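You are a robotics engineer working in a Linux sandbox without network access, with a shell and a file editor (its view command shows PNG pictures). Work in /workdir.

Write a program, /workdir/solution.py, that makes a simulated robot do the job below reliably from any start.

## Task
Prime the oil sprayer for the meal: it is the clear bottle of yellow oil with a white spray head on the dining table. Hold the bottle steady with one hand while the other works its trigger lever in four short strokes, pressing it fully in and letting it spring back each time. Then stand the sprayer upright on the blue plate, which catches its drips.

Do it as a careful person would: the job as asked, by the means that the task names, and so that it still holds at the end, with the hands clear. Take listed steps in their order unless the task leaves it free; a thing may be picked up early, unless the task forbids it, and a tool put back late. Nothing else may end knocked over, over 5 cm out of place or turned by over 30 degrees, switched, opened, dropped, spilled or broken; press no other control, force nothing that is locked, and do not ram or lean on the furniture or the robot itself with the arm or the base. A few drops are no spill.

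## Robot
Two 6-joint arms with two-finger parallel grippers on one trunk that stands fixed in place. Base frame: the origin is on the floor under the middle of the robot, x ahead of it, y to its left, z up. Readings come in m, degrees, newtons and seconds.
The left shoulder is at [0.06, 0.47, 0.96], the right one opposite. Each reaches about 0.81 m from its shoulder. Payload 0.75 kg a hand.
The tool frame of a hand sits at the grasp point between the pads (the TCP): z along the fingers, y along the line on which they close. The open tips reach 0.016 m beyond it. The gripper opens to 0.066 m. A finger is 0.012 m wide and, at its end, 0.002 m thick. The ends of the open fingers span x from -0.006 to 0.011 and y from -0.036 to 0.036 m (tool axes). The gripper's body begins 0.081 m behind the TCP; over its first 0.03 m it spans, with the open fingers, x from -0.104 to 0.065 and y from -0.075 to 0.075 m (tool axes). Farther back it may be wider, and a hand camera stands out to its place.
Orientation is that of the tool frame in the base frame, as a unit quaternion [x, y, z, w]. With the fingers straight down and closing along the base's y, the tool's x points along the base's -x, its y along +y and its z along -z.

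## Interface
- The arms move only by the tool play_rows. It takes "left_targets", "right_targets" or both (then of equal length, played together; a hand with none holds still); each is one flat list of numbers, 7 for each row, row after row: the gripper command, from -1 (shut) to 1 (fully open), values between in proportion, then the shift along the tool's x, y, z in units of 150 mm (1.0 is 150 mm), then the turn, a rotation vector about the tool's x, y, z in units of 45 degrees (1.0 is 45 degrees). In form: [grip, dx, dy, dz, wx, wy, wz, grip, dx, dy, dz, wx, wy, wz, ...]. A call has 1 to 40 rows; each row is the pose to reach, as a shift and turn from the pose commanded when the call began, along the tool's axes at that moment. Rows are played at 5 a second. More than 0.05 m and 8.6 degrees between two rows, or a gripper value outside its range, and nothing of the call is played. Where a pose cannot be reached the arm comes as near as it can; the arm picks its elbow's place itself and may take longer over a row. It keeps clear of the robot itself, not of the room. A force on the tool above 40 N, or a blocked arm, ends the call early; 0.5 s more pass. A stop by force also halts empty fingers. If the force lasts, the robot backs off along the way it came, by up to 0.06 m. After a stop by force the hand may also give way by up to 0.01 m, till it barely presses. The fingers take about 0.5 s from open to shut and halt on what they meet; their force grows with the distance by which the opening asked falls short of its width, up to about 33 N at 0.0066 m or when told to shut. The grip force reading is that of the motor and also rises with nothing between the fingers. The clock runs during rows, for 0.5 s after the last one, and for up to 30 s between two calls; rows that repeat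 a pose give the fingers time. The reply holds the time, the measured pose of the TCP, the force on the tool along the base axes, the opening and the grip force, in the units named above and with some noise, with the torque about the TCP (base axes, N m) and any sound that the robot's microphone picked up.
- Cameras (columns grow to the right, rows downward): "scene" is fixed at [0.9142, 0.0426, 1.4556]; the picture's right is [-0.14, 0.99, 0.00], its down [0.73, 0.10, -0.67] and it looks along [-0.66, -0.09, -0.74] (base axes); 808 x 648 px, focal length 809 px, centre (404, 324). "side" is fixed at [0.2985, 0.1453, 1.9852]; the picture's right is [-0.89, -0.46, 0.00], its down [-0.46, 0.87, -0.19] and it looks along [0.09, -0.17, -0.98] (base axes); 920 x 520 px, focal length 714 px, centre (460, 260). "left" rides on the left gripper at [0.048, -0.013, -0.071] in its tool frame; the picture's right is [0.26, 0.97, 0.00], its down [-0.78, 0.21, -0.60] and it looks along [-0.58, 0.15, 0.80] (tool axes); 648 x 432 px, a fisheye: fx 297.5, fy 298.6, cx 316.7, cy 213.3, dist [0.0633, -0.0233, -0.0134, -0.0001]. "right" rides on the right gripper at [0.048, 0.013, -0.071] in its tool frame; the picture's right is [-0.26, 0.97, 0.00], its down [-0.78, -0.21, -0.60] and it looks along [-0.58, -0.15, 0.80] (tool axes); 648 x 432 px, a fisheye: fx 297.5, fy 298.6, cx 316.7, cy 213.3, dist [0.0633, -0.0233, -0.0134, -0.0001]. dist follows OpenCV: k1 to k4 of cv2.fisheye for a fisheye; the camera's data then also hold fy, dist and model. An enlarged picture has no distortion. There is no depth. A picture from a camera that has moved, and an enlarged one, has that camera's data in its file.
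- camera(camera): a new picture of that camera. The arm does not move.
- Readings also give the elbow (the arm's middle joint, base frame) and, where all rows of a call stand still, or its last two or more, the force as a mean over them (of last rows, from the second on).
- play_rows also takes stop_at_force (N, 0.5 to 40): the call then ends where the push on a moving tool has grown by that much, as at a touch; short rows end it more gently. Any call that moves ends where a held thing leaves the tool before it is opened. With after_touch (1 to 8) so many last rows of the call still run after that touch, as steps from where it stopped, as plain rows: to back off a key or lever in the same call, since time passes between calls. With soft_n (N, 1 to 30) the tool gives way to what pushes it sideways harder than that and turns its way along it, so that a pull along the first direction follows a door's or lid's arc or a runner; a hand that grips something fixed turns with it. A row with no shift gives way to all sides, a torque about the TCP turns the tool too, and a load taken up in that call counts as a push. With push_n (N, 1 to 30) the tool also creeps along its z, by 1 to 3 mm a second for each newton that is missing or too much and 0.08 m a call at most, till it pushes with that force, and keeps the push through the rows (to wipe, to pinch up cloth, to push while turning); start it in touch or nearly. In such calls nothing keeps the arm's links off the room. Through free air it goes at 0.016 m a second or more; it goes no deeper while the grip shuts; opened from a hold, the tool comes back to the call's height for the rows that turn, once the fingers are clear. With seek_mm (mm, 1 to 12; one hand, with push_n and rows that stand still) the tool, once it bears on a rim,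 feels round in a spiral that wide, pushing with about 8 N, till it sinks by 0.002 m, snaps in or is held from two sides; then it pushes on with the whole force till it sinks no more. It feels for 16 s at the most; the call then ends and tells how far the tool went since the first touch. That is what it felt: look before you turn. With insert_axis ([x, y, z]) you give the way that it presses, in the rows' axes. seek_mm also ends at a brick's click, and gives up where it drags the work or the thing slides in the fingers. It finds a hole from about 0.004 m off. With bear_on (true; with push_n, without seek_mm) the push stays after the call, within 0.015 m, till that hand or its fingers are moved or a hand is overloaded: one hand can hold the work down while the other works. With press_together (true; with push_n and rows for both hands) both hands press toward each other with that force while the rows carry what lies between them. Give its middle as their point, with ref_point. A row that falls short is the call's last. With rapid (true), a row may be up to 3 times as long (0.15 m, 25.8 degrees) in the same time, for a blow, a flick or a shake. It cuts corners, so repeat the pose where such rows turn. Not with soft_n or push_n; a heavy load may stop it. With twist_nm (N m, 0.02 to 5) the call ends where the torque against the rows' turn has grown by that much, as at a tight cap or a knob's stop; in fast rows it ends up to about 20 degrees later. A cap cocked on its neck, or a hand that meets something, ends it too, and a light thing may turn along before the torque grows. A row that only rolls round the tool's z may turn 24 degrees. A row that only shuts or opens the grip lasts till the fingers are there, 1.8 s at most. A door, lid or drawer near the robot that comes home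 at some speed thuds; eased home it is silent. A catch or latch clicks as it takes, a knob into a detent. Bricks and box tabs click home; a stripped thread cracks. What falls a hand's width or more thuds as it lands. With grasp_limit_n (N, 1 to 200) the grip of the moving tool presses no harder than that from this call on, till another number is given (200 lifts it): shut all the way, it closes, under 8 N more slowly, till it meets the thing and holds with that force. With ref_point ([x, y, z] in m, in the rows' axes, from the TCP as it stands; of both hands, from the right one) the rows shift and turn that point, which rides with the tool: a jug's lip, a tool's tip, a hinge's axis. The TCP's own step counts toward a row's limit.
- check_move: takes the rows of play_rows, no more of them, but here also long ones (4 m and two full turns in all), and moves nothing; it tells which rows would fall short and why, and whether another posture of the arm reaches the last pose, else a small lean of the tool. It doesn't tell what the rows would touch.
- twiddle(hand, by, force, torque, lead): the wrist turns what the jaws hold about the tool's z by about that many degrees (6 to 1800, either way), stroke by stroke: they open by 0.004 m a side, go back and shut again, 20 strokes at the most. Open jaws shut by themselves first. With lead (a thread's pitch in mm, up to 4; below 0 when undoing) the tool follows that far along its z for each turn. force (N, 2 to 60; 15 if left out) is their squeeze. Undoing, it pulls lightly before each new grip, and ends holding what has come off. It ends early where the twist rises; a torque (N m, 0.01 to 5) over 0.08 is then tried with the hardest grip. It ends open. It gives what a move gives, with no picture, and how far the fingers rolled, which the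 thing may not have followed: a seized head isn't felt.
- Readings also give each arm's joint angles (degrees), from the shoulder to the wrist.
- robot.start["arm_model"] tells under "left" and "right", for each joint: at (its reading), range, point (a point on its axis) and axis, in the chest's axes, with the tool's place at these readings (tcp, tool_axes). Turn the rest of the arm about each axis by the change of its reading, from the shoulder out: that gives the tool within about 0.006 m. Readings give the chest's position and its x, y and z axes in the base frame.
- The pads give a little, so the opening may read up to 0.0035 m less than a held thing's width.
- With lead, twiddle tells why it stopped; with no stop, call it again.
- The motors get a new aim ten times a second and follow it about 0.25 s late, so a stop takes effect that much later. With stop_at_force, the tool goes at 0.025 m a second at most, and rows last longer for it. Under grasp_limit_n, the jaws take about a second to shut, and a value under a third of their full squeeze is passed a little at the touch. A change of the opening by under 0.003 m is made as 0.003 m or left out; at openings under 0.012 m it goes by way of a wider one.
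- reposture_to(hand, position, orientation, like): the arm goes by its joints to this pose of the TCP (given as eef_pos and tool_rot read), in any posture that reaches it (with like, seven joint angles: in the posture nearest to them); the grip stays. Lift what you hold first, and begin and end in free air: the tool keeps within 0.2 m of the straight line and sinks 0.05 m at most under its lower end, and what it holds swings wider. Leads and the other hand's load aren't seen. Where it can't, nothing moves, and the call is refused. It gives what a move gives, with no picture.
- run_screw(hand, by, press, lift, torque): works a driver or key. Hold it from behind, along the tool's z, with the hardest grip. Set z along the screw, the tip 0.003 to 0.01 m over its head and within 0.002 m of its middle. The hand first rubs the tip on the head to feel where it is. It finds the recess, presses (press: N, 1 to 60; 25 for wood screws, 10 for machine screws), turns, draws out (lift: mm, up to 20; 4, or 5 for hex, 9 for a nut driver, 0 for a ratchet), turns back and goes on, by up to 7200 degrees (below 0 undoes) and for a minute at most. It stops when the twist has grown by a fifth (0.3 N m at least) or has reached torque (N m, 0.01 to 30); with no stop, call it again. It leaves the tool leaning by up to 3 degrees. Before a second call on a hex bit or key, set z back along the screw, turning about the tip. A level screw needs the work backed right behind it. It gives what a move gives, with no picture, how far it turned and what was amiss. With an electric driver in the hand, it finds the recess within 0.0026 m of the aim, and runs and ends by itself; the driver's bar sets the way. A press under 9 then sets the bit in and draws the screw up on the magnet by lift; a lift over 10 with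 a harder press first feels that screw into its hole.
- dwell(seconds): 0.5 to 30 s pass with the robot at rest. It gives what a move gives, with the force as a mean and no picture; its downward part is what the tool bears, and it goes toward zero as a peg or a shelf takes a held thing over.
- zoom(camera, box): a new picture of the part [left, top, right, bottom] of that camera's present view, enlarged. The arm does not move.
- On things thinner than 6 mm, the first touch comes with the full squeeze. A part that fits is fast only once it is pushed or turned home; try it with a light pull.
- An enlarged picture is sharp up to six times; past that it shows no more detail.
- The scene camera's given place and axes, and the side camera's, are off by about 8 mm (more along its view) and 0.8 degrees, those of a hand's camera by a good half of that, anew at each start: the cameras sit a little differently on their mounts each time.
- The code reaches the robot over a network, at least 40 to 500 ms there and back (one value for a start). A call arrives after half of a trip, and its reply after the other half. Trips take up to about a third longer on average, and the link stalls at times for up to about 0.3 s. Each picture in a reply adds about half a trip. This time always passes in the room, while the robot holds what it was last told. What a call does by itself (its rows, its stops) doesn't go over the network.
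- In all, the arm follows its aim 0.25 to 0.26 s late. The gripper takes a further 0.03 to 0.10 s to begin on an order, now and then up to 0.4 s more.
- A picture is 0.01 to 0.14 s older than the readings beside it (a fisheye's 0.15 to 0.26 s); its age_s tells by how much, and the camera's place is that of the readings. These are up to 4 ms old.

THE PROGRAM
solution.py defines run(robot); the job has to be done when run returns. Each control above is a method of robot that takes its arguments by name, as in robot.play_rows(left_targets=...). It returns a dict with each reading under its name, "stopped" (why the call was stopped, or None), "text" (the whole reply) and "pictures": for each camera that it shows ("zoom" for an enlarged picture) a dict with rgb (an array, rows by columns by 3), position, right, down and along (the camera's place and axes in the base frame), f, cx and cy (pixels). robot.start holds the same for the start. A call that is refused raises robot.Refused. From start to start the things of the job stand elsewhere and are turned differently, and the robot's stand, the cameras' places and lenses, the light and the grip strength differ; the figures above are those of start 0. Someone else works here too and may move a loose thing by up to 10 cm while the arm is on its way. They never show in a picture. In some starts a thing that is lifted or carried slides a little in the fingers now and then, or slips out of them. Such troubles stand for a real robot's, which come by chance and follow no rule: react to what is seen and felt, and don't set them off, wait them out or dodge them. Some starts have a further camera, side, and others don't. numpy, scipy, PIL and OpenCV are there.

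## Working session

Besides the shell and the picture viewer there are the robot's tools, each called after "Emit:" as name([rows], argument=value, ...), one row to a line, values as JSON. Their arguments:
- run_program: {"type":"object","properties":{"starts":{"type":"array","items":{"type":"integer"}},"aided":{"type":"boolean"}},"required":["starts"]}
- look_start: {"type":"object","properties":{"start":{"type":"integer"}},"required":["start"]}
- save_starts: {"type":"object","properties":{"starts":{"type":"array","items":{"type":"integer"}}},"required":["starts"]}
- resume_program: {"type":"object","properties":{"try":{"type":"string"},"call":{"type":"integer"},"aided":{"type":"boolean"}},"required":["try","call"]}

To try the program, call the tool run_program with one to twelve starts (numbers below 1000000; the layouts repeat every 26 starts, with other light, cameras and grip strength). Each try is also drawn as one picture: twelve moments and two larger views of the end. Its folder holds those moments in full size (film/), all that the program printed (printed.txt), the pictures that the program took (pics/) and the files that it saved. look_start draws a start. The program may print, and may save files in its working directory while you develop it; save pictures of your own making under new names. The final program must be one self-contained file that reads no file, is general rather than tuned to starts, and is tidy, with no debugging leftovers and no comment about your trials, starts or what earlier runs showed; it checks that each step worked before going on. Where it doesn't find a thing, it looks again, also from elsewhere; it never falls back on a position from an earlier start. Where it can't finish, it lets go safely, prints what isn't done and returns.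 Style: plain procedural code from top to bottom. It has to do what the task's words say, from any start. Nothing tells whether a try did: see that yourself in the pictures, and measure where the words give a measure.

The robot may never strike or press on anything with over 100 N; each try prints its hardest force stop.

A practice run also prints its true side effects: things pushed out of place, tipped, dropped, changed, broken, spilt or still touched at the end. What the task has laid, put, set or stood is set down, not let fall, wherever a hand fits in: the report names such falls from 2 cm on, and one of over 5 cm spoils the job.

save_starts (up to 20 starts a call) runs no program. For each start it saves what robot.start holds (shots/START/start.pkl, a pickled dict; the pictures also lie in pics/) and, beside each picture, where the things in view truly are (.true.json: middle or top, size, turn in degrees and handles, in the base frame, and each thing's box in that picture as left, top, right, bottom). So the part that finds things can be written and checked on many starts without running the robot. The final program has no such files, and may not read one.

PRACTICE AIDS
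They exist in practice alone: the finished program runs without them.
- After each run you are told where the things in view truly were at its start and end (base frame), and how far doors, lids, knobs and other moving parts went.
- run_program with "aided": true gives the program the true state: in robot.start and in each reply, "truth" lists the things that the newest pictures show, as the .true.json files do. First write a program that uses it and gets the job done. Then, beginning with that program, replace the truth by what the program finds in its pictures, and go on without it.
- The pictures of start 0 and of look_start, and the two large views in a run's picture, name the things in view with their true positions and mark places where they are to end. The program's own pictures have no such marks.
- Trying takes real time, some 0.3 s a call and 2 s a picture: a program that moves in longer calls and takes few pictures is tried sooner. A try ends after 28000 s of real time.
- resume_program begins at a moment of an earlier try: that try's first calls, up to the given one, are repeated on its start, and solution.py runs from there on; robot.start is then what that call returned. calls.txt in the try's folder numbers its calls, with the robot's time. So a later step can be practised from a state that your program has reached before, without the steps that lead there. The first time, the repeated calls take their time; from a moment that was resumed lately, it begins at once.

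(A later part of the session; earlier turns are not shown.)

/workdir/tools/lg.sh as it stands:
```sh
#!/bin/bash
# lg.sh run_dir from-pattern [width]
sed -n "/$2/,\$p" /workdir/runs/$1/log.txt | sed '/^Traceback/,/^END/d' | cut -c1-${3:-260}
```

```bash
cd /workdir; sed -i "s/def hs(job,h): .*/def hs(job,h): return f\"{h[0]} {np.round(job.readings[h+'_eef_pos'],3)} F{np.round(job.readings[h+'_force']).astype(int)} o{job.readings[h+'_opening']}\"/" dev/log.py; for s in 10 12 24 25; do echo == $s; tools/lg.sh 021_start$s '<grasp' 210 | grep -v '^ *push\|trigger_angle' | head -24; done
```

```text
== 10
<grasp grip point in tool [-0.8  0.5  1.6] axis [-55.4  -0.1 -14.8] nozzle 77.6 shift [ 0.009 -0.008 -0.011] [true (0.542,-0.193,0.750) nz 38 tilt 0 trig -0.0]
>carry #16 [ 0.476 -0.016  0.75 ] 87.5 0.034
  drive r [ 0.54  -0.196  0.881] F[-1.7, -1.9, -6.4] o0.0585 err [-1.4 -0.4 -3.8] [ 0.2  0.4 -0. ] t32.1 [true (0.537,-0.190,0.756) nz 39 tilt 2 trig -0.0]
  drive r [ 0.542 -0.195  0.884] F[10.2, 10.0, -7.7] o0.0585 err [-0.   0.1 -0.9] [ 0.3  0.2 -0.1] t33.9 [true (0.538,-0.189,0.759) nz 39 tilt 2 trig -0.0]
  drive r [ 0.49  -0.029  0.894] F[-8.0, -6.3, 0.6] o0.0585 err [ 5.3 -3.   9. ] [-0.5 -1.9 -0.1] t42.5 [true (0.471,-0.022,0.747) nz 170 tilt 10 trig -0.0]
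  drive r [ 0.488 -0.026  0.894] F[0.9, -0.2, -2.6] o0.0585 err [ 2.4 -0.1  9. ] [ 0.3 -1.1 -0.2] t44.3 [true (0.468,-0.019,0.747) nz 169 tilt 9 trig -0.0]
  drive r [ 0.485 -0.026  0.894] F[-10.8, -6.8, -1.4] o0.0585 err [-0.1  0.3  9.5] [ 0.5 -0.3  0.3] t46.1 [true (0.465,-0.019,0.748) nz 170 tilt 9 trig -0.0]
  drive r [ 0.485 -0.025  0.895] F[-10.4, -7.8, -1.3] o0.0585 err [-0.2  1.2  9.9] [ 0.5 -0.6  0.4] t47.9 [true (0.465,-0.018,0.749) nz 170 tilt 9 trig -0.0]
>prime #22 1
  >approach_trigger #22 left 1
    travel l [0.451 0.124 1.155] F[0.3, -1.4, 4.0] o0.066 err [1.2 0.2 0.3] q[23.6, 6.5, 0.0, 91.5, -103.7, -55.7, 61.7] t51.6
    travel l [0.413 0.14  0.941] F[1.1, -2.2, 3.8] o0.066 err [ 1.7 -0.3  1.4] q[23.7, 18.9, 0.0, 108.6, -104.2, -55.7, 62.1] t52.8
    fit foot [ 0.4903 -0.0303  0.7447] lean [-2.4 12.7] nz 165.9 q {'oil': 0.67, 'head': 0.76}
    drive l [0.443 0.136 0.883] F[6.5, -3.8, -4.0] o0.066 err [-0.3  0.1 -3.1] [ 0.1  0.6 -0.1] t58.7 [true (0.466,-0.017,0.749) nz 170 tilt 9 trig -0.0]
    drive l [0.435 0.089 0.894] F[8.2, -3.2, -4.9] o0.066 err [-1.1 -1.6 -1.3] [-0.2 -0.  -0. ] t61.4 [true (0.466,-0.017,0.749) nz 170 tilt 9 trig -0.0]
    set_grip l [0.434 0.089 0.893] F[1.6, -0.1, -2.7] o0.0 [true (0.466,-0.017,0.749) nz 170 tilt 9 trig -0.0]
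  <approach_trigger foot [ 0.4931 -0.0317  0.7444] lean [-1.8 10.9] nz 170.0 q {'head': 0.57, 'nozzle': 0.42, 'trigger': 0.76}
  drive l [0.415 0.011 0.91 ] F[-5.8, 4.5, 0.3] o0.0 err [-0.7 -0.2 -1.4] [ 0.   0.2 -0.1] t66.5 [true (0.466,-0.017,0.749) nz 170 tilt 9 trig -0.0]
  drive l [0.408 0.013 0.906] F[0.7, -0.6, -3.1] o0.0 err [-2.6 -0.  -2.9] [ 0.2  0.3 -0.6] t78.3 [true (0.465,-0.015,0.751) nz 170 tilt 8 trig -0.0]
  drive l [0.41  0.013 0.908] F[4.6, -2.2, -4.2] o0.0 err [-0.2 -0.3 -0.7] [-0.1  0.  -0.2] t80.2 [true (0.465,-0.015,0.752) nz 170 tilt 8 trig -0.0]
  TROUBLE the trigger does not go fully in
== 12
<grasp grip point in tool [0.1 0.8 2.3] axis [-55.5   0.7 -14. ] nozzle 53.6 shift [-0.006 -0.011  0.009] [true (0.599,-0.174,0.750) nz 27 tilt 0 trig -0.0]
>carry #23 [ 0.563 -0.09   0.75 ] 80.0 0.034
  drive r [ 0.58  -0.184  0.901] F[1.5, 1.8, -6.8] o0.0585 err [-0.4 -1.5 -4.6] [-0.   0.3 -0.3] t55.7 [true (0.597,-0.181,0.778) nz 26 tilt 3 trig -0.0]
  drive r [ 0.581 -0.183  0.902] F[4.9, 5.8, -7.9] o0.0585 err [-0.3 -0.4 -3.8] [-0.   0.4 -0. ] t57.7 [true (0.597,-0.180,0.779) nz 27 tilt 2 trig -0.0]
  drive r [ 0.558 -0.105  0.909] F[-6.4, -1.9, -2.8] o0.0585 err [ 0.7 -1.4  3.6] [-0.8 -0.8  0.4] t66.3 [true (0.587,-0.116,0.795) nz 131 tilt 2 trig -0.0]
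>prime #26 1
  >approach_trigger #26 left 1
    travel l [0.515 0.103 1.059] F[-11.9, 4.8, -0.8] o0.0661 err [ 0.4 -0.4 -0.1] q[22.0, 57.0, 0.0, 15.3, -120.1, -102.2, 87.1] t71.5
    travel l [0.522 0.102 0.929] F[2.8, -1.5, 3.7] o0.0661 err [0.4 0.8 3.6] q[22.0, 68.8, 0.0, 17.9, -120.4, -101.6, 86.0] t72.8
    fit foot [ 0.5968 -0.1076  0.7913] lean [-2.  -1.4] nz 133.1 q {'oil': 0.82}
    TROUBLE the free hand does not see the held sprayer
  TROUBLE the free hand does not see the held sprayer
== 24
<grasp grip point in tool [-3.6 -0.1  1.2] axis [-55.1  -0.7 -15.7] nozzle 66.8 shift [ 0.014 -0.004 -0.012] [true (0.531,-0.136,0.750) nz 63 tilt 0 trig -0.0]
>carry #18 [ 0.515 -0.117  0.75 ] 75.0 0.034
  drive r [ 0.531 -0.148  0.876] F[0.9, 1.3, -7.0] o0.058 err [-1.2  0.6 -5.3] [-0.1  0.5  0.1] t34.7 [true (0.524,-0.137,0.777) nz 62 tilt 2 trig -0.0]
  drive r [ 0.533 -0.15   0.879] F[-1.4, -1.9, -6.2] o0.058 err [ 0.5 -1.2 -2.7] [-0.4  0.2 -0. ] t36.5 [true (0.525,-0.139,0.779) nz 62 tilt 3 trig -0.0]
  drive r [ 0.53  -0.125  0.881] F[-4.1, -2.7, -4.3] o0.058 err [ 1.7 -2.5 -0.5] [-0.6 -0.5  0.2] t42.5 [true (0.512,-0.113,0.773) nz 144 tilt 0 trig -0.0]
>prime #21 1
  >approach_trigger #21 left 1
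    travel l [0.518 0.05  1.09 ] F[-11.5, 4.9, -1.5] o0.066 err [ 1.1  0.1 -0.5] q[26.4, 55.2, 0.0, 15.1, -120.2, -89.9, 90.6] t47.0
    travel l [0.521 0.048 0.924] F[6.2, -1.8, 3.0] o0.066 err [-0.3  0.4 -6. ] q[26.5, 68.3, 0.0, 20.1, -120.2, -90.8, 91.8] t48.0
    fit foot [ 0.5052 -0.1057  0.7421] lean [2.6 7.1] nz 141.2 q {'oil': 0.83, 'head': 0.34}
    REACH left hand out of reach, approached as far as the arm can: row 7 (row 7: joint 2 at its end (1 is at the shoulder); short by 0.003 m and 3.0 degrees)
    drive l [0.526 0.05  0.92 ] F[3.7, -1.9, 4.1] o0.066 err [-4.  -0.9 20.7] [16.5 -5.3  1.1] t51.0 [true (0.512,-0.112,0.773) nz 144 tilt 0 trig -0.0]
    REACH left hand out of reach, approached as far as the arm can: row 3 (row 3: joint 2 at its end (1 is at the shoulder); short by 0.004 m and 2.0 degrees)
    drive l [0.523 0.05  0.909] F[10.7, -5.3, 1.4] o0.066 err [-6.6 -0.   9.9] [13.9 -3.9  1. ] t52.2 [true (0.512,-0.112,0.773) nz 144 tilt 0 trig -0.0]
    REACH left hand out of reach, approached as far as the arm can: row 3 (row 3: joint 2 at its end (1 is at the shoulder); short by 0.005 m and 4.0 degrees)
    drive l [0.522 0.051 0.905] F[13.6, -6.4, -0.1] o0.066 err [-7.8  0.7  6.4] [10.9 -2.9  1.1] t53.5 [true (0.512,-0.112,0.773) nz 144 tilt 0 trig -0.0]
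    REACH left hand out of reach, approached as far as the arm can: row 2 (row 2: joint 2 at its end (1 is at the shoulder); short by 0.004 m and 3.0 degrees)
    drive l [0.522 0.051 0.91 ] F[-28.6, 11.7, 4.9] o0.066 err [-7.4  0.2 11.3] [ 9.9 -2.6  1.1] t54.4 [true (0.512,-0.112,0.773) nz 144 tilt 0 trig -0.0]
    TROUBLE the left hand does not get to its goal
  TROUBLE the left hand does not get to its goal
== 25
<grasp grip point in tool [-2.1 -0.1 -0.7] axis [-55.4   0.1 -14.7] nozzle 92.3 shift [ 0.012 -0.015 -0.002] [true (0.518,-0.053,0.750) nz 148 tilt 0 trig -0.0]
>carry #19 [ 0.519 -0.057  0.75 ] 82.5 0.034
  drive r [ 0.529 -0.06   0.888] F[-2.6, -1.2, -7.2] o0.0569 err [-1.9  0.7 -4.3] [-0.1  0.4  0.5] t45.9 [true (0.516,-0.052,0.779) nz 149 tilt 0 trig -0.0]
  drive r [ 0.532 -0.061  0.889] F[0.8, 0.9, -5.6] o0.0569 err [ 0.7 -0.4 -2.7] [-0.   0.1 -0.3] t48.1 [true (0.518,-0.053,0.780) nz 148 tilt 0 trig -0.0]
  drive r [ 0.532 -0.072  0.891] F[4.4, 2.2, -4.0] o0.0569 err [ 1.2 -0.4 -1. ] [-0.3 -0.4 -0.1] t51.5 [true (0.519,-0.067,0.777) nz 175 tilt 1 trig -0.0]
>prime #22 1
  >approach_trigger #22 left 1
    travel l [0.46  0.065 1.165] F[-1.1, -0.9, 4.2] o0.0659 err [ 0.1  0.1 -0.1] q[31.8, 10.2, 0.0, 88.5, -95.0, -41.7, 65.1] t55.4
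    travel l [0.432 0.084 0.93 ] F[2.6, -1.4, 5.4] o0.0659 err [1.2 0.3 1.2] q[31.6, 23.0, 0.0, 104.6, -95.3, -42.4, 65.1] t56.8
    fit foot [ 0.5311 -0.0605  0.7775] lean [ 1.4 -1.5] nz 174.7 q {'oil': 0.74, 'head': 0.52}
    drive l [0.475 0.056 0.957] F[0.9, -0.5, -1.4] o0.0659 err [ 0.3 -0.5 -0.7] [0.2 0.2 0.2] t62.6 [true (0.518,-0.067,0.777) nz 175 tilt 1 trig -0.0]
    drive l [0.465 0.018 0.948] F[-4.8, 1.6, -0.2] o0.0659 err [-1.4 -1.2 -0.8] [-0.1  0.1 -0.4] t66.0 [true (0.518,-0.067,0.777) nz 175 tilt 1 trig -0.0]
    set_grip l [0.466 0.018 0.948] F[1.3, -2.1, -1.4] o0.0 [true (0.518,-0.067,0.777) nz 175 tilt 1 trig -0.0]
  <approach_trigger foot [ 0.5281 -0.0652  0.7731] lean [ 1. -1.] nz 173.4 q {'head': 0.38, 'nozzle': 0.57, 'trigger': 0.79}
  drive l [ 0.457 -0.066  0.95 ] F[1.2, -1.2, -1.0] o0.0 err [-1.7 -0.8 -0.8] [0.  0.2 0.1] t73.0 [true (0.518,-0.067,0.777) nz 175 tilt 1 trig -0.0]
  TROUBLE the bottle is not between the fingers
```

```bash
cd /workdir; grep -n 'search_plate\|<survey\|plan_grasp' runs/021_start8/log.txt | cut -c1-200; sed -n '/>withdraw/,$p' runs/021_start8/log.txt | sed -n 1,32p | cut -c1-200; grep -n 'push' runs/021_start0/log.txt | cut -c1-250
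```

```text
7:  search_plate [0.512 0.116 0.75 ] 0.96 true [0.51, 0.12, 0.761]
8:<survey foot [ 0.606 -0.134  0.75 ] nz 132 plate [0.512 0.116 0.75 ] obst 39 [true (0.607,-0.132,0.750) nz 133 tilt 0 trig -0.0]
9:plan_grasp namespace(hand='right', grasp=np.int64(40), foot=array([ 0.57744905, -0.0570359 ,  0.75      ]), direction=np.float64(82.5), side=1, cost=np.float64(3.150762350852828))
95:  search_plate [0.478 0.19  0.75 ] 0.51 true [0.501, 0.153, 0.761]
101:  search_plate [0.478 0.19  0.75 ] 0.51 true [0.501, 0.153, 0.761]
102:  search_plate [0.482 0.18  0.75 ] 0.46 true [0.501, 0.153, 0.761]
103:  search_plate [0.48  0.248 0.75 ] 0.74 true [0.501, 0.153, 0.761]
104:<survey foot [0.493 0.172 0.75 ] nz 152 plate [0.48  0.248 0.75 ] obst 126 [true (0.499,0.119,0.752) nz 149 tilt 8 trig -0.0]
105:plan_grasp namespace(hand='left', grasp=np.int64(-85), foot=array([0.48 , 0.248, 0.75 ]), direction=np.int64(-80), side=1, cost=np.float64(0.0))
140:  search_plate [0.502 0.148 0.75 ] 0.79 true [0.501, 0.153, 0.761]
141:<survey foot [0.492 0.182 0.75 ] nz 172 plate [0.502 0.148 0.75 ] obst 41 [true (0.492,0.189,0.755) nz 169 tilt 0 trig -0.0]
  >withdraw #65 left
    set_grip l [0.508 0.014 0.95 ] F[-2.5, 1.4, -2.0] o0.066 [true (0.581,-0.057,0.777) nz 172 tilt 8 trig -0.0]
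    drive l [0.5   0.102 0.944] F[-0.9, -0.7, -3.2] o0.066 err [-3.  -1.4 -6.2] [ 0.4  0.4 -0.1] t111.7 [true (0.582,-0.057,0.777) nz 172 tilt 8 trig -0.0]
    travel l [0.501 0.104 1.155] F[0.3, -2.4, -6.8] o0.066 err [ 0.8 -0.9 -0.8] q[21.2, 23.8, 0.0, 81.5, -76.5, -69.5, 46.8] t113.0
  travel l [0.299 0.284 1.187] F[10.0, -5.4, 7.9] o0.066 err [-1.8  2.8  5.3] q[39.9, -18.9, 0.0, 87.0, -3.2, 92.7, 10.0] t117.1
>carry #69 [0.512 0.116 0.75 ] 55 0.034
  drive r [ 0.583 -0.073  0.896] F[-13.3, -5.6, -1.1] o0.0569 err [-1.3  0.6 -2.4] [-0.2  0.4  0.2] t119.4 [true (0.576,-0.066,0.774) nz 172 tilt 3 trig -0.0]
  drive r [0.523 0.11  0.901] F[-10.4, -14.2, -1.8] o0.0561 err [-0.4  2.3  2.2] [ 0.5  0.6 -0. ] t124.4 [true (0.512,0.120,0.778) nz 146 tilt 11 trig -0.0]
>set_down #71
  drive r [0.524 0.113 0.876] F[-3.7, -3.0, 1.5] o0.0561 err [ 1.4  2.8 11. ] [ 1.2 -0.9 -0. ] t127.9 [true (0.513,0.123,0.753) nz 146 tilt 9 trig -0.0]
>withdraw #72 right
  set_grip r [0.524 0.113 0.876] F[-3.0, -2.7, 0.4] o0.066 [true (0.504,0.120,0.753) nz 145 tilt 8 trig -0.0]
  drive r [0.469 0.039 0.864] F[-0.2, 2.1, -5.8] o0.066 err [ -2.6  -0.6 -11.6] [-1.1  0.8 -0.1] t132.8 [true (0.499,0.119,0.752) nz 149 tilt 8 trig -0.0]
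  travel r [0.471 0.038 1.121] F[-0.1, 1.3, -7.4] o0.066 err [ 1.8  1.2 -2.8] q[49.4, 26.7, 0.0, 88.3, -8.4, -38.9, 3.9] t134.1
>survey #75
  travel r [ 0.3   -0.283  1.188] F[4.3, 3.4, -4.4] o0.066 err [-1.5 -2.1  7. ] q[39.8, -18.8, 0.0, 86.6, -3.0, 92.8, 9.9] t137.6
  search_sprayer None
  search_sprayer None
  search_sprayer None
  travel l [0.35  0.297 1.183] F[-11.7, 5.1, -12.6] o0.066 err [-0.1 -0.5  2.4] q[29.3, -3.4, 0.0, 70.0, 2.5, 107.4, -29.6] t142.6
  travel r [ 0.35  -0.298  1.184] F[-11.8, -5.8, -13.4] o0.066 err [-0.3 -0.1  3.6] q[29.1, -3.3, 0.0, 69.7, 2.8, 107.6, -29.6] t144.0
  search_sprayer None
  search_sprayer foot [0.4896 0.163  0.7571] lean [-4.7 -3.7] nz -0.1 q {'oil': 0.49, 'head': 0.71}
  search_sprayer None
  search_plate [0.478 0.19  0.75 ] 0.51 true [0.501, 0.153, 0.761]
  travel l [0.45  0.347 1.185] F[-17.6, 3.2, -16.2] o0.066 err [ 0.2 -0.2  2. ] q[13.1, 13.1, 0.0, 48.6, 9.8, 113.0, -62.8] t151.2
  travel r [ 0.449 -0.348  1.186] F[-18.0, -4.4, -16.6] o0.066 err [-0.  -0.8  2.6] q[13.0, 12.9, 0.0, 48.7, 9.8, 112.9, -62.9] t152.6
  search_sprayer None
  search_sprayer foot [0.4885 0.1455 0.7736] lean [-4.1 -8.2] nz -0.3 q {'oil': 0.54, 'head': 0.68}
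  search_sprayer foot [0.526  0.0519 0.7521] lean [-3.  10.7] nz 0.3 q {'oil': 0.45, 'head': 0.46}
  search_plate [0.478 0.19  0.75 ] 0.51 true [0.501, 0.153, 0.761]
  search_plate [0.482 0.18  0.75 ] 0.46 true [0.501, 0.153, 0.761]
48:  push 8 Fest 14.6 8.6 l F[8.2, -7.1, -2.6] dq [-0.6  0.   0.3 -3.1  6.7  0.2] mv [ 19. -11.  -2.] | r F[9.0, -3.2, -3.7] dq [-0.1 -0.   0.1  0.6  0.   0.1] mv [ 2. -1.  1.]
50:  push 10.5 Fest 18.6 11.2 l F[-13.8, 5.0, -0.8] dq [-0.7  0.   0.2 -3.2  7.3 -0.1] mv [ 20. -12.  -2.] | r F[-0.4, -9.8, -2.5] dq [-0.1 -0.   0.   0.4  0.1  0.6] mv [ 2. -1.  1.]
52:  push 13.6 Fest 22.9 13.6 l F[-31.4, 18.4, 0.3] dq [-0.8 -0.  -0.1 -3.   7.9 -0.3] mv [ 21. -13.  -1.] | r F[15.6, -4.7, -3.0] dq [ 0.  -0.   0.   0.7  0.2  0.7] mv [ 2. -0.  1.]
54:  push 16.8 Fest 26.3 15.0 l F[-19.2, 7.9, -0.2] dq [-0.8 -0.  -0.1 -3.1  8.3 -0.1] mv [ 22. -14.  -1.] | r F[9.8, -7.7, -2.3] dq [ 0.4 -0.   0.1  1.1  0.   0.3] mv [-1.  3.  2.]
56:  push 19.0 Fest 28.9 16.4 l F[-33.2, 17.4, 0.8] dq [-0.8 -0.  -0.3 -3.1  8.7 -0.1] mv [ 23. -14.  -0.] | r F[22.2, -3.8, -3.0] dq [ 0.6  0.   0.1  1.2 -0.   0.2] mv [-2.  5.  2.]
58:  push 21.0 Fest 31.7 18.0 l F[-13.8, 3.1, 0.4] dq [-0.9 -0.  -0.3 -3.4  9.3  0.1] mv [ 25. -16.  -0.] | r F[20.5, -7.6, -2.1] dq [ 0.7 -0.1  0.2  1.4  0.1  0.2] mv [-2.  5.  2.]
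62:  push 21.0 Fest 26.5 18.8 l F[-20.4, 10.3, 1.9] dq [-0.5 -0.   0.  -2.4  9.1  0.9] mv [ 27. -12.  -4.] | r F[17.2, -9.7, -5.0] dq [ 0.5 -0.2  0.2  1.2  0.  -0.2] mv [-1.  4.  3.]
76:  push 21.0 Fest 32.0 25.1 l F[4.9, -5.4, 0.4] dq [-1.   0.  -0.2 -2.2  9.   0.4] mv [ 22. -15.  -3.] | r F[6.9, -3.2, -2.1] dq [-0.9  0.1  0.1  1.   0.6  0.8] mv [ 9. -7. -0.]
93:    push = stroke(job, hand, side, push)
```

```bash
cd /workdir; ls; wc -l src/* dev/* tools/*; cat src/00_head.py; cat src/10_vision.py
```

```text
__pycache__
dev
exp
pics
runs
shots
solution.py
src
start0
tools
   62 src/00_head.py
  447 src/10_vision.py
  153 src/20_motion.py
  110 src/30_plan.py
  273 src/40_job.py
   38 dev/collect.py
   69 dev/log.py
   20 dev/x1.py
   17 dev/x2.py
   12 dev/x3.py
   22 dev/x4.py
   25 dev/x5.py
   16 dev/x6.py
    2 tools/build.sh
   58 tools/common.py
    8 tools/ed.py
    3 tools/lg.sh
    8 tools/mont.py
   10 tools/refit.py
   12 tools/show.py
   13 tools/st.py
   19 tools/t_plan.py
 1397 total
from types import SimpleNamespace

import cv2
import numpy as np
from scipy.ndimage import gaussian_filter1d, map_coordinates, maximum_filter1d
from scipy.spatial.transform import Rotation

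UP = np.array([0.0, 0.0, 1.0])
TABLE = 0.75
PLATE_RADIUS = 0.105
PLATE_RIM = 0.02
PLATE_FLOOR = 0.008
OBSTACLE_RADIUS = 0.04
HEAD_RADIUS = 0.0233
PIVOT = np.array([0.0313, 0.0, 0.22])
TRIGGER_RADIUS = 0.005
TRIGGER_LENGTH = 0.054
TRIGGER_SLANT = 20.0
NOZZLE_ANGLES = np.arange(-180, 180, 4)
FINGER = np.array([[-0.0223, 0.0056, -0.04], [-0.0018, 0.0, 0.0178], [0.0079, 0.0, 0.0178],
                   [0.0079, 0.0027, 0.0178], [0.0162, 0.0191, -0.022]])

SIDE = {"left": 1, "right": -1}
OTHER = {"left": "right", "right": "left"}
SHOULDER = {hand: np.array([0.06, 0.47 * side, 0.96]) for hand, side in SIDE.items()}
MIRROR = {"left": np.array([-1, 1, 1, -1, 1, -1]), "right": np.ones(6)}
UPPER_ARM = np.array([0.06, 0.0, 0.3])
FOREARM = 0.3
HAND = 0.2
SAG = np.array([0.0, -1.3, -0.55, 0.0, 0.0, 0.0])
SLACK = np.array([0.15, 1.05, 0.5, 0.0, 0.0, 0.0])
SLACK_GAIN = 10
GIVE = np.array([0.38, 0.32, 0.3, 0.45, 0.45, 3.0])
WEIGHT = 3.5
ROW_UNITS = np.repeat([0.15, np.radians(45)], 3)

PLATFORM_FRONT = 0.18
GRASP_HEIGHT = 0.112
GRASP_PITCH = 15
LOOK_PITCH = 30
LOOK_DISTANCE = 0.14
PRESS_HEIGHT = 0.176
PRESS_OVERLAP = 0.004
LIGHTEST_PUSH = 8
HARDEST_PUSH = 24
PRESS_ROLL = 6
PRESS_PITCH = 8
FINGER_WEDGE = 12
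HOVER = 0.034
DIRECTIONS = np.arange(-150, 151, 5)
REGRASP_COST = 2.5
CLEARANCE = 0.17
LOOKOUTS = [(40, -18, 87, -3, 93, 10), (29, -3, 70, 3, 108, -30), (13, 13, 49, 10, 113, -63)]
HELD_OPENING = 0.058
READY_GAP = 0.072
STROKES = 4


class Trouble(Exception):
    """A step did not go as planned."""


# ---------------------------------------------------------------- geometry

def unit(v):
    return v / np.linalg.norm(v, axis=-1, keepdims=True)


def turn(axis, degrees):
    return Rotation.from_euler(axis, degrees, degrees=True).as_matrix()


def spin(vector):
    return Rotation.from_rotvec(vector).as_matrix()


def wrap(degrees):
    return (degrees + 180) % 360 - 180


def heading(degrees):
    return np.array([np.cos(np.radians(degrees)), np.sin(np.radians(degrees)), 0.0])


def azimuth(v):
    return np.degrees(np.arctan2(v[1], v[0]))


def grid(*axes):
    return np.stack(np.meshgrid(*axes, indexing="ij"), -1).reshape(-1, len(axes))


def span(half, step):
    count = round(half / step)
    return np.arange(-count, count + 1) * step


def cylinder(radius, low, high, rounding):
    """Points on an upright cylinder with rounded rims."""
    rings = []
    for a in np.radians([0, 22, 45, 68, 90]):
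        r, rise = radius - rounding * (1 - np.cos(a)), rounding * (1 - np.sin(a))
        rings += [(r, low + rise), (r, high - rise)]
    return np.array([r * heading(a) + z * UP for r, z in rings for a in range(0, 360, 10)])


def sprayer_part(name, pressed=0.0):
    """Points on a convex part, in the sprayer's frame: z up from its foot, x along the nozzle."""
    if name == "trigger":
        return PIVOT + ROD @ turn("y", pressed - TRIGGER_SLANT).T
    return PARTS[name]


PARTS = {"oil": cylinder(0.0277, 0.005, 0.095, 0.002),
         "head": cylinder(HEAD_RADIUS, 0.176, 0.240, 0.005),
         "nozzle": grid([0.020, 0.0366], [-0.0105, 0.0105], [0.225, 0.239])}
CUES = {"oil": "yellow", "head": "lab", "nozzle": "lab", "trigger": "lab"}
TABLE_SPOTS = grid(np.arange(0.2, 0.9, 0.006), np.arange(-0.6, 0.55, 0.006), [TABLE])
ROD = cylinder(TRIGGER_RADIUS, -TRIGGER_LENGTH, 0.0, 0.0)[:72]


# ---------------------------------------------------------------- pictures

def colour_gains(rgb):
    """Gains that take out a camera's colour cast, judged by the greys among wood and floor."""
    pixels = rgb[::4, ::4].reshape(-1, 3).astype(float)
    pixels = pixels[(pixels.min(1) > 20) & (pixels.max(1) < 245)]
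    warmth = pixels[:, 0] / pixels[:, 2]
    low, high = np.percentile(warmth, [12, 24])
    greys = pixels[(warmth >= low) & (warmth <= high)]
    return np.clip(np.median(greys[:, 1:2] / greys, axis=0) * [0.97, 1, 1.05], 0.7, 1.4)


def make_view(picture, gains):
    """A picture's camera model together with the colour maps that the fits work on."""
    rgb = cv2.GaussianBlur((picture["rgb"] * gains / 255).astype(np.float32), (0, 0), 0.9)
    red, green, blue = cv2.split(rgb)
    yellow = (np.minimum(red, green) - blue - 0.7 * np.abs(0.9 * red - green)) / (red + 0.04)
    rgb = np.minimum(rgb, 1)
    return {"eye": np.array(picture["position"], float),
            "axes": np.array([picture["right"], picture["down"], picture["along"]], float),
            "focal": np.array([picture["f"], picture.get("fy", picture["f"])]),
            "centre": np.array([picture["cx"], picture["cy"]]),
            "dist": picture["dist"] if picture.get("model") == "fisheye" else None,
            "size": np.array(rgb.shape[1::-1]),
            "rgb": rgb,
            "lab": cv2.cvtColor(rgb, cv2.COLOR_RGB2Lab),
            "yellow": np.clip((yellow - 0.03) / 0.35, 0, 1),
            "deep yellow": np.clip((yellow - 0.28) / 0.15, 0, 1),
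            "blue": np.clip(((blue - green) / (blue + 0.04) - 0.14) / 0.1, 0, 1),
            "teal": np.clip(((green - red) / (green + 0.08) - 0.14) / 0.06, 0, 1) * (blue < 1.35 * green),
            "screens": []}


def project(view, points):
    local = (points - view["eye"]) @ view["axes"].T
    if view["dist"] is None:
        flat = local[..., :2] / np.maximum(local[..., 2:], 1e-3)
    else:
        radius = np.linalg.norm(local[..., :2], axis=-1, keepdims=True) + 1e-12
        angle = np.minimum(np.arctan2(radius, local[..., 2:]), 1.3)
        bent = angle * np.polyval([*view["dist"][::-1], 1], angle ** 2)
        flat = local[..., :2] / radius * bent
    return view["centre"] + view["focal"] * flat


def read(image, pixels):
    """Bilinear samples of an image at an array of pixels."""
    at = [pixels[..., 1], pixels[..., 0]]
    if image.ndim == 2:
        return map_coordinates(image, at, order=1, mode="nearest")
    return np.stack([read(image[..., c], pixels) for c in range(3)], -1)


def in_sight(view, points, border=3):
    """Which points lie inside the picture and not behind the hand's own fingers."""
    pixels = project(view, points)
    seen = ((pixels > border) & (pixels < view["size"] - 1 - border)).all(-1)
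    if view["dist"] is not None:
        seen &= np.linalg.norm(pixels - view["centre"], axis=-1) < 305
    rays = unit(points - view["eye"])
    for normals in view["screens"]:
        seen &= (rays @ normals.T > 0.012).any(-1)
    return seen


def edge_profiles(view, points, outward, reach, cue):
    """Edge strength (0 to 1) at each whole pixel along the outward normals of outline points."""
    pixels = project(view, points)
    normals = unit(project(view, points + 1e-4 * outward) - pixels)
    line = pixels[:, None] + np.arange(-reach - 1, reach + 2)[:, None] * normals[:, None]
    sideways = normals[:, None, ::-1] * [1.5, -1.5]
    values = sum(read(view[cue], line + k * sideways) for k in (-1, 0, 1)) / 3
    drop = values[:, :-2] - values[:, 2:]
    if cue == "yellow":
        strength = np.maximum(drop, 0) / 0.15 * np.clip(2 - 2 * values[:, 2:], 0, 1)
    else:
        strength = np.linalg.norm(drop, axis=-1) / 4.0
    return pixels, normals, strength ** 2 / (1 + strength ** 2), strength


def match_scores(view, points, outward, cue, moved, blur):
    """Summed edge strength for several displaced copies (first axis of moved) of an outline."""
    pixels = project(view, points)
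    normals = unit(project(view, points + 1e-4 * outward) - pixels)
    offsets = np.round(((project(view, moved) - pixels) * normals).sum(-1)).astype(int)
    reach = min(np.abs(offsets).max(), 200) + 3
    edges = gaussian_filter1d(edge_profiles(view, points, outward, reach, cue)[2], blur, axis=1)
    found = edges[np.arange(len(points)), np.clip(offsets + reach, 0, 2 * reach)]
    return (found * in_sight(view, moved)).sum(-1)


def snap(view, outlines, place, values, mean, spread, widths):
    """Adjust values so that the placed outlines lie on the picture's edges.

    outlines(values) lists (name, cue, points, outward) and place(name, points, values) carries
    them into the view's frame; mean and spread hold the values where the picture says little.
    """
    values, spread = np.array(values, float), np.array(spread, float)
    for width in widths:
        targets = []
        for name, cue, points, outward in outlines(values):
            here = place(name, points, values)
            reach = int(2 * width) + 2
            pixels, normals, edges, raw = edge_profiles(
                view, here, place(name, points + outward, values) - here, reach, cue)
            near = np.exp(-0.5 * (np.arange(-reach, reach + 1) / width) ** 2)
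            peaks = np.zeros_like(edges)
            peaks[:, 1:-1] = (raw[:, 1:-1] >= raw[:, 2:]) & (raw[:, 1:-1] > raw[:, :-2])
            best = np.clip((peaks * edges * near).argmax(1), 1, 2 * reach - 1)
            rows = np.arange(len(best))
            before, top, after = raw[rows, best - 1], raw[rows, best], raw[rows, best + 1]
            fine = np.clip((after - before) / np.maximum(2 * (2 * top - before - after), 1e-6), -.5, .5)
            targets.append((name, points, pixels + (best - reach + fine)[:, None] * normals, normals,
                            (peaks * edges)[rows, best] * in_sight(view, here)))
        if not targets:
            return values, {}

        def misses(v):
            return [((project(view, place(name, points, v)) - goal) * normals).sum(-1)
                    for name, points, goal, normals, _ in targets]

        strength = np.concatenate([target[4] for target in targets])
        miss = np.concatenate(misses(values))
        slope = np.stack([(np.concatenate(misses(values + 1e-3 * step)) - miss) * 1e3
                          for step in np.diag(spread)], 1)
        change = np.zeros(len(values))
        for softness in (width, width / 2, width / 3):
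            weight = strength / (1 + ((miss + slope @ change) / softness) ** 2) / 4
            change = np.linalg.solve(slope.T @ (slope * weight[:, None]) + np.eye(len(values)),
                                     (mean - values) / spread - slope.T @ (weight * miss))
        values = values + change * spread
    return values, {target[0]: float(np.mean(target[4] * (np.abs(miss) < 1.5)))
                    for target, miss in zip(targets, misses(values))}


# ---------------------------------------------------------------- the hand cameras

def finger_edges(opening, eye):
    """For each finger, the three edges that outline it to the hand camera, with outward normals."""
    fingers = []
    for side in (-1, 1):
        corners = (FINGER + [0, opening / 2, 0]) * [1, side, 1]
        edges = []
        for a, b in ((corners[0], corners[1]), (corners[1], corners[2]), (corners[3], corners[4])):
            normal = unit(np.cross(a - eye, b - eye))
            edges.append((a, b, normal * np.sign(normal @ (eye - corners.mean(0)))))
        fingers.append(edges)
    return fingers


def calibrate_mount(view, tcp, tool, opening):
    """Where a hand camera truly sits in its tool frame, from the outline of the open fingers."""
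    eye, axes = (view["eye"] - tcp) @ tool, view["axes"] @ tool
    view = dict(view, eye=eye, axes=axes)
    edges = sum(finger_edges(opening, eye), [])
    along = [np.linspace(0.1, 0.9, 4 + int(300 * np.linalg.norm(b - a))) for a, b, _ in edges]
    points = np.array([a + t * (b - a) for (a, b, _), ts in zip(edges, along) for t in ts])
    outward = np.array([normal for (_, _, normal), ts in zip(edges, along) for _ in ts])
    shifts = grid(*[span(0.012, 0.0012)] * 3)
    scores = match_scores(view, points, outward, "lab", points + shifts[:, None], 1.5)
    values, quality = snap(view, lambda v: [("fingers", "lab", points, outward)],
                           lambda _, p, v: eye + (p - eye) @ spin(v[3:]).T + v[:3],
                           [*shifts[scores.argmax()], 0, 0, 0], np.zeros(6),
                           [0.004] * 3 + [0.006] * 3, [4, 3, 2, 2])
    twist = spin(values[3:])
    return {"eye": eye - values[:3] @ twist, "axes": axes @ twist, "quality": quality["fingers"]}


def mounted(view, mount, tcp, tool, opening):
    """A hand camera's view, placed by its calibrated mount in the frame of that arm's readings."""
    screens = [np.array([tool @ normal for _, _, normal in edges])
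               for edges in finger_edges(opening, mount["eye"])]
    return dict(view, eye=tcp + tool @ mount["eye"], axes=mount["axes"] @ tool.T, screens=screens)


# ---------------------------------------------------------------- finding the sprayer

def outline(cloud, eye, count):
    """Evenly spaced points on the outline of a convex cloud seen from eye, with outward normals."""
    rays = cloud - eye
    forward = unit(rays.mean(0))
    across = np.linalg.svd(forward[None])[2][1:]
    flat = rays @ across.T / (rays @ forward)[:, None]
    hull = cv2.convexHull(flat.astype(np.float32) * 1000, returnPoints=False).ravel()
    hull = np.append(hull, hull[0])
    arc = np.append(0, np.cumsum(np.linalg.norm(np.diff(flat[hull], axis=0), axis=1)))
    at = (np.arange(count) + 0.5) / count * arc[-1]
    points = np.stack([np.interp(at, arc, cloud[hull, k]) for k in range(3)], 1)
    normals = unit(np.cross(np.diff(cloud[hull], axis=0)[np.searchsorted(arc, at) - 1], points - eye))
    return points, normals * np.sign(normals @ -forward)[:, None]


def part_outline(name, eye, pressed=0.0):
    """The outline of a part that the head leaves visible, all in the sprayer's frame."""
    count = {"oil": 90, "head": 70, "nozzle": 20, "trigger": 44}[name]
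    points, outward = outline(sprayer_part(name, pressed), eye, count)
    if name == "head":
        return points, outward
    path = points[:, None] + unit(eye - points)[:, None] * np.arange(0, 0.2, 0.004)[:, None]
    covered = (np.hypot(path[..., 0], path[..., 1]) < HEAD_RADIUS + 0.001) \
        & (path[..., 2] > 0.135) & (path[..., 2] < 0.239)
    free = ~covered.any(1)
    return points[free], outward[free]


def placed_outline(view, pose, name):
    points, outward = part_outline(name, (view["eye"] - pose["foot"]) @ pose["axes"], pose["pressed"])
    return pose["foot"] + points @ pose["axes"].T, outward @ pose["axes"].T


def upright(foot, nozzle=0.0):
    return {"foot": np.array(foot, float), "axes": turn("z", nozzle), "pressed": 0.0}


def refine_sprayer(view, pose, names, spread, widths):
    """Snap the named parts to the picture. spread: position (m), lean, nozzle, trigger (degrees)."""
    middle = 0.09 * UP

    def posed(v):
        axes = pose["axes"] @ spin([v[3], v[4], 0]) @ turn("z", v[5])
        return dict(pose, foot=pose["foot"] + (pose["axes"] - axes) @ middle + v[:3], axes=axes,
                    pressed=pose["pressed"] + v[6])

    def outlines(v):
        now = posed(v)
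        found = []
        for name in names:
            points, outward = part_outline(name, (view["eye"] - now["foot"]) @ now["axes"], now["pressed"])
            seen = in_sight(view, now["foot"] + points @ now["axes"].T)
            points, outward = points[seen], outward[seen]
            if name == "trigger":
                back = turn("y", now["pressed"])
                points, outward = PIVOT + (points - PIVOT) @ back, outward @ back
            if len(points) > 3:
                found.append((name, CUES[name], points, outward))
        return found

    def place(name, points, v):
        now = posed(v)
        if name == "trigger":
            points = PIVOT + (points - PIVOT) @ turn("y", now["pressed"]).T
        return now["foot"] + points @ now["axes"].T

    position, lean, nozzle, trigger = spread
    values, quality = snap(view, outlines, place, np.zeros(7), np.zeros(7),
                           [position] * 3 + [np.radians(lean)] * 2 + [nozzle, trigger], widths)
    return dict(posed(values), quality=quality)


def sight_shifts(view, pose, reach, steps):
    """A grid of shifts of up to reach, finer across the line of sight than along it."""
    forward = unit(pose["foot"] + 0.1 * pose["axes"][:, 2] - view["eye"])
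    across = unit(np.cross(pose["axes"][:, 2], forward))
    fine, coarse = span(reach, reach / steps), span(reach, 2 * reach / steps)
    return grid(fine, fine, coarse) @ np.array([across, np.cross(forward, across), forward])


def align_oil(view, pose, reach):
    """Shift a pose, by up to reach, so that the oil's outline has yellow inside it and none around it."""
    points, outward = placed_outline(view, pose, "oil")
    shifts = sight_shifts(view, pose, reach, 16)
    contrast = -0.5 * np.linalg.norm(shifts, axis=1) / reach
    for inset, weight, offset in ((0.005, 2, -1), (-0.007, -1, 0)):
        moved = (points - inset * outward)[::3] + shifts[:, None]
        contrast += ((weight * read(view["yellow"], project(view, moved)) + offset) * in_sight(view, moved)).sum(1)
    return dict(pose, foot=pose["foot"] + shifts[contrast.argmax()])


def outline_scores(view, pose, names, displace, blur):
    """Edge strength under the named parts' outlines, for each of the copies that displace makes of them."""
    scores = 0
    for name in names:
        points, outward = (array[::2] for array in placed_outline(view, pose, name))
        if len(points):
            scores = scores + match_scores(view, points, outward, CUES[name], displace(points), blur)
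    return scores


def align_edges(view, pose, names, reach):
    """Shift a pose, by up to reach, to where the named parts' outlines meet the most edges."""
    shifts = sight_shifts(view, pose, reach, 14)
    step = reach / 14 * view["focal"][0] / np.linalg.norm(pose["foot"] + 0.15 * UP - view["eye"])
    scores = outline_scores(view, pose, names, lambda points: points + shifts[:, None], max(1.5, step / 2))
    return dict(pose, foot=pose["foot"] + shifts[np.argmax(scores - np.linalg.norm(shifts, axis=1) / reach)])


def align_head(view, pose):
    """Lean a pose about the oil so that the head's outline, too, lies on edges."""
    middle = pose["foot"] + 0.07 * pose["axes"][:, 2]
    leans = Rotation.from_rotvec(np.radians(grid(span(7, 0.7), span(7, 0.7), [0])) @ pose["axes"].T).as_matrix()
    scores = outline_scores(view, pose, ["oil", "head"],
                            lambda points: middle + (points - middle) @ leans.transpose(0, 2, 1), 1.5)
    lean = leans[np.argmax(scores)]
    return dict(pose, foot=middle + lean @ (pose["foot"] - middle), axes=lean @ pose["axes"])


def merit(pose):
    return sum(pose["quality"].values())


def fit_sprayer(view, pose, reach):
    """The bottle's axis in one picture, starting from a pose that may be off by up to reach."""
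    by_colour = align_edges(view, align_oil(view, pose, reach), ["oil"], 0.009)
    by_colour = align_head(view, refine_sprayer(view, by_colour, ["oil"], (0.01, 3, 1, 1), [6, 4, 3]))
    by_edges = align_edges(view, pose, ["oil", "head"], reach)
    return max((refine_sprayer(view, start, ["oil", "head"], (0.01, 4, 1, 1), widths)
                for start, widths in ((by_colour, [4, 3, 2, 2]), (by_edges, [8, 5, 3, 2, 2]))), key=merit)


def nozzle_scores(view, pose):
    """How well the picture supports each of NOZZLE_ANGLES as the nozzle's azimuth."""
    face = pose["foot"] + np.linspace(0.18, 0.23, 8)[:, None] * pose["axes"][:, 2]
    white = np.median(read(view["lab"], project(view, face)), axis=0)
    blur = max(1.0, 0.001 * view["focal"][0] / np.linalg.norm(face[0] - view["eye"]))
    reach = int(3 * blur)
    near = np.exp(-0.5 * (np.arange(-reach, reach + 1) / (1.5 * blur)) ** 2)
    scores = np.zeros(len(NOZZLE_ANGLES))
    for k, angle in enumerate(NOZZLE_ANGLES):
        turned = dict(pose, axes=pose["axes"] @ turn("z", angle - azimuth(pose["axes"][:, 0])))
        for name in ("nozzle", "trigger"):
            points, outward = placed_outline(view, turned, name)
            seen = in_sight(view, points)
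            points, outward = points[seen], outward[seen]
            if len(points):
                edges = (edge_profiles(view, points, outward, reach, "lab")[2] * near).max(1)
                colour = read(view["lab"], project(view, points - 0.003 * outward)) - white
                alike = np.exp(-0.5 * ((colour / [25, 8, 10]) ** 2).sum(1))
                scores[k] += (edges * alike - 0.3).sum()
    return scores


def convincing(pose):
    oil, head = (pose["quality"].get(name, 0) for name in ("oil", "head"))
    return oil > 0.4 and head > 0.25 and oil + head > 0.85


def share(view, image, spots, sideways, heights, nearer=0.0):
    """For each spot on the table, the mean of an image over a panel that stands there facing the camera."""
    across = unit(np.cross(UP, spots - view["eye"]))
    panel = grid(sideways, heights)
    points = (spots + nearer * np.cross(UP, across))[:, None] + panel[:, :1] * across[:, None] + panel[:, 1:] * UP
    seen = in_sight(view, points)
    return (read(image, project(view, points)) * seen).sum(1) / np.maximum(seen.sum(1), len(panel) / 2)


def search_sprayer(view):
    """The best fit among the spots that look like yellow oil under a white head, or None."""
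    oil, lab = view["deep yellow"], view["lab"]
    tint = np.hypot(lab[..., 1], lab[..., 2]) / (lab[..., 0] + 1)
    white = np.clip((lab[..., 0] - 35) / 25, 0, 1) * np.clip((0.42 - tint) / 0.15, 0, 1)
    spots = TABLE_SPOTS[share(view, oil, TABLE_SPOTS, [0], [0.02, 0.07]) > 0.3]
    body = share(view, oil, spots, [-0.02, 0, 0.02], [0.01, 0.04, 0.07, 0.09])
    beside = share(view, oil, spots, [-0.035, 0.035], [0.02, 0.05, 0.08]) \
        + 0.5 * share(view, oil, spots, [-0.015, 0.015], [0.135, 0.15])
    head = share(view, white, spots, [-0.015, 0, 0.015], [0.18, 0.205, 0.23])
    scores = (body - 0.8 * beside) * (0.3 + 0.7 * head)
    fits = []
    while len(fits) < 4 and scores.max(initial=0) > 0.3:
        spot = spots[scores.argmax()]
        fits.append(fit_sprayer(view, upright(spot), 0.025))
        scores[np.linalg.norm(spots - spot, axis=1) < 0.05] = 0
    fits = [fit for fit in fits if convincing(fit) and abs(fit["foot"][2] - TABLE) < 0.06]
    return max(fits, key=merit, default=None)


# ---------------------------------------------------------------- finding the plate and the obstacles

def search_plate(view):
    """The middle of the blue plate, at the table's height, and a score from 0 to 1."""
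    def ring(spots, radii):
        points = spots[:, None] + [r * heading(a) + PLATE_RIM * UP for r in radii for a in range(0, 360, 15)]
        seen = in_sight(view, points)
        return (read(view["blue"], project(view, points)) * seen).sum(1) \
            / np.maximum(seen.sum(1), 0.6 * seen.shape[1])

    spots = TABLE_SPOTS[::7]
    middle = spots[(ring(spots, [0.04, 0.08]) - ring(spots, [0.125])).argmax()]
    spots = middle + grid(span(0.036, 0.002), span(0.036, 0.002), [0])
    scores = ring(spots, PLATE_RADIUS - np.array([0.004, 0.018, 0.028])) \
        - ring(spots, PLATE_RADIUS + np.array([0.004, 0.01, 0.02]))
    return spots[scores.argmax()], scores.max()


def search_obstacles(view, foot):
    """Spots where a mug, a jug or the like, as wide as OBSTACLE_RADIUS, seems to stand."""
    spots = TABLE_SPOTS[np.linalg.norm((TABLE_SPOTS - foot)[:, :2], axis=1) > 0.095][::2]
    glaze = np.maximum(view["deep yellow"], view["teal"])
    return spots[share(view, glaze, spots, [-0.022, 0, 0.022], [0.02, 0.045, 0.07], 0.033) > 0.8]
```

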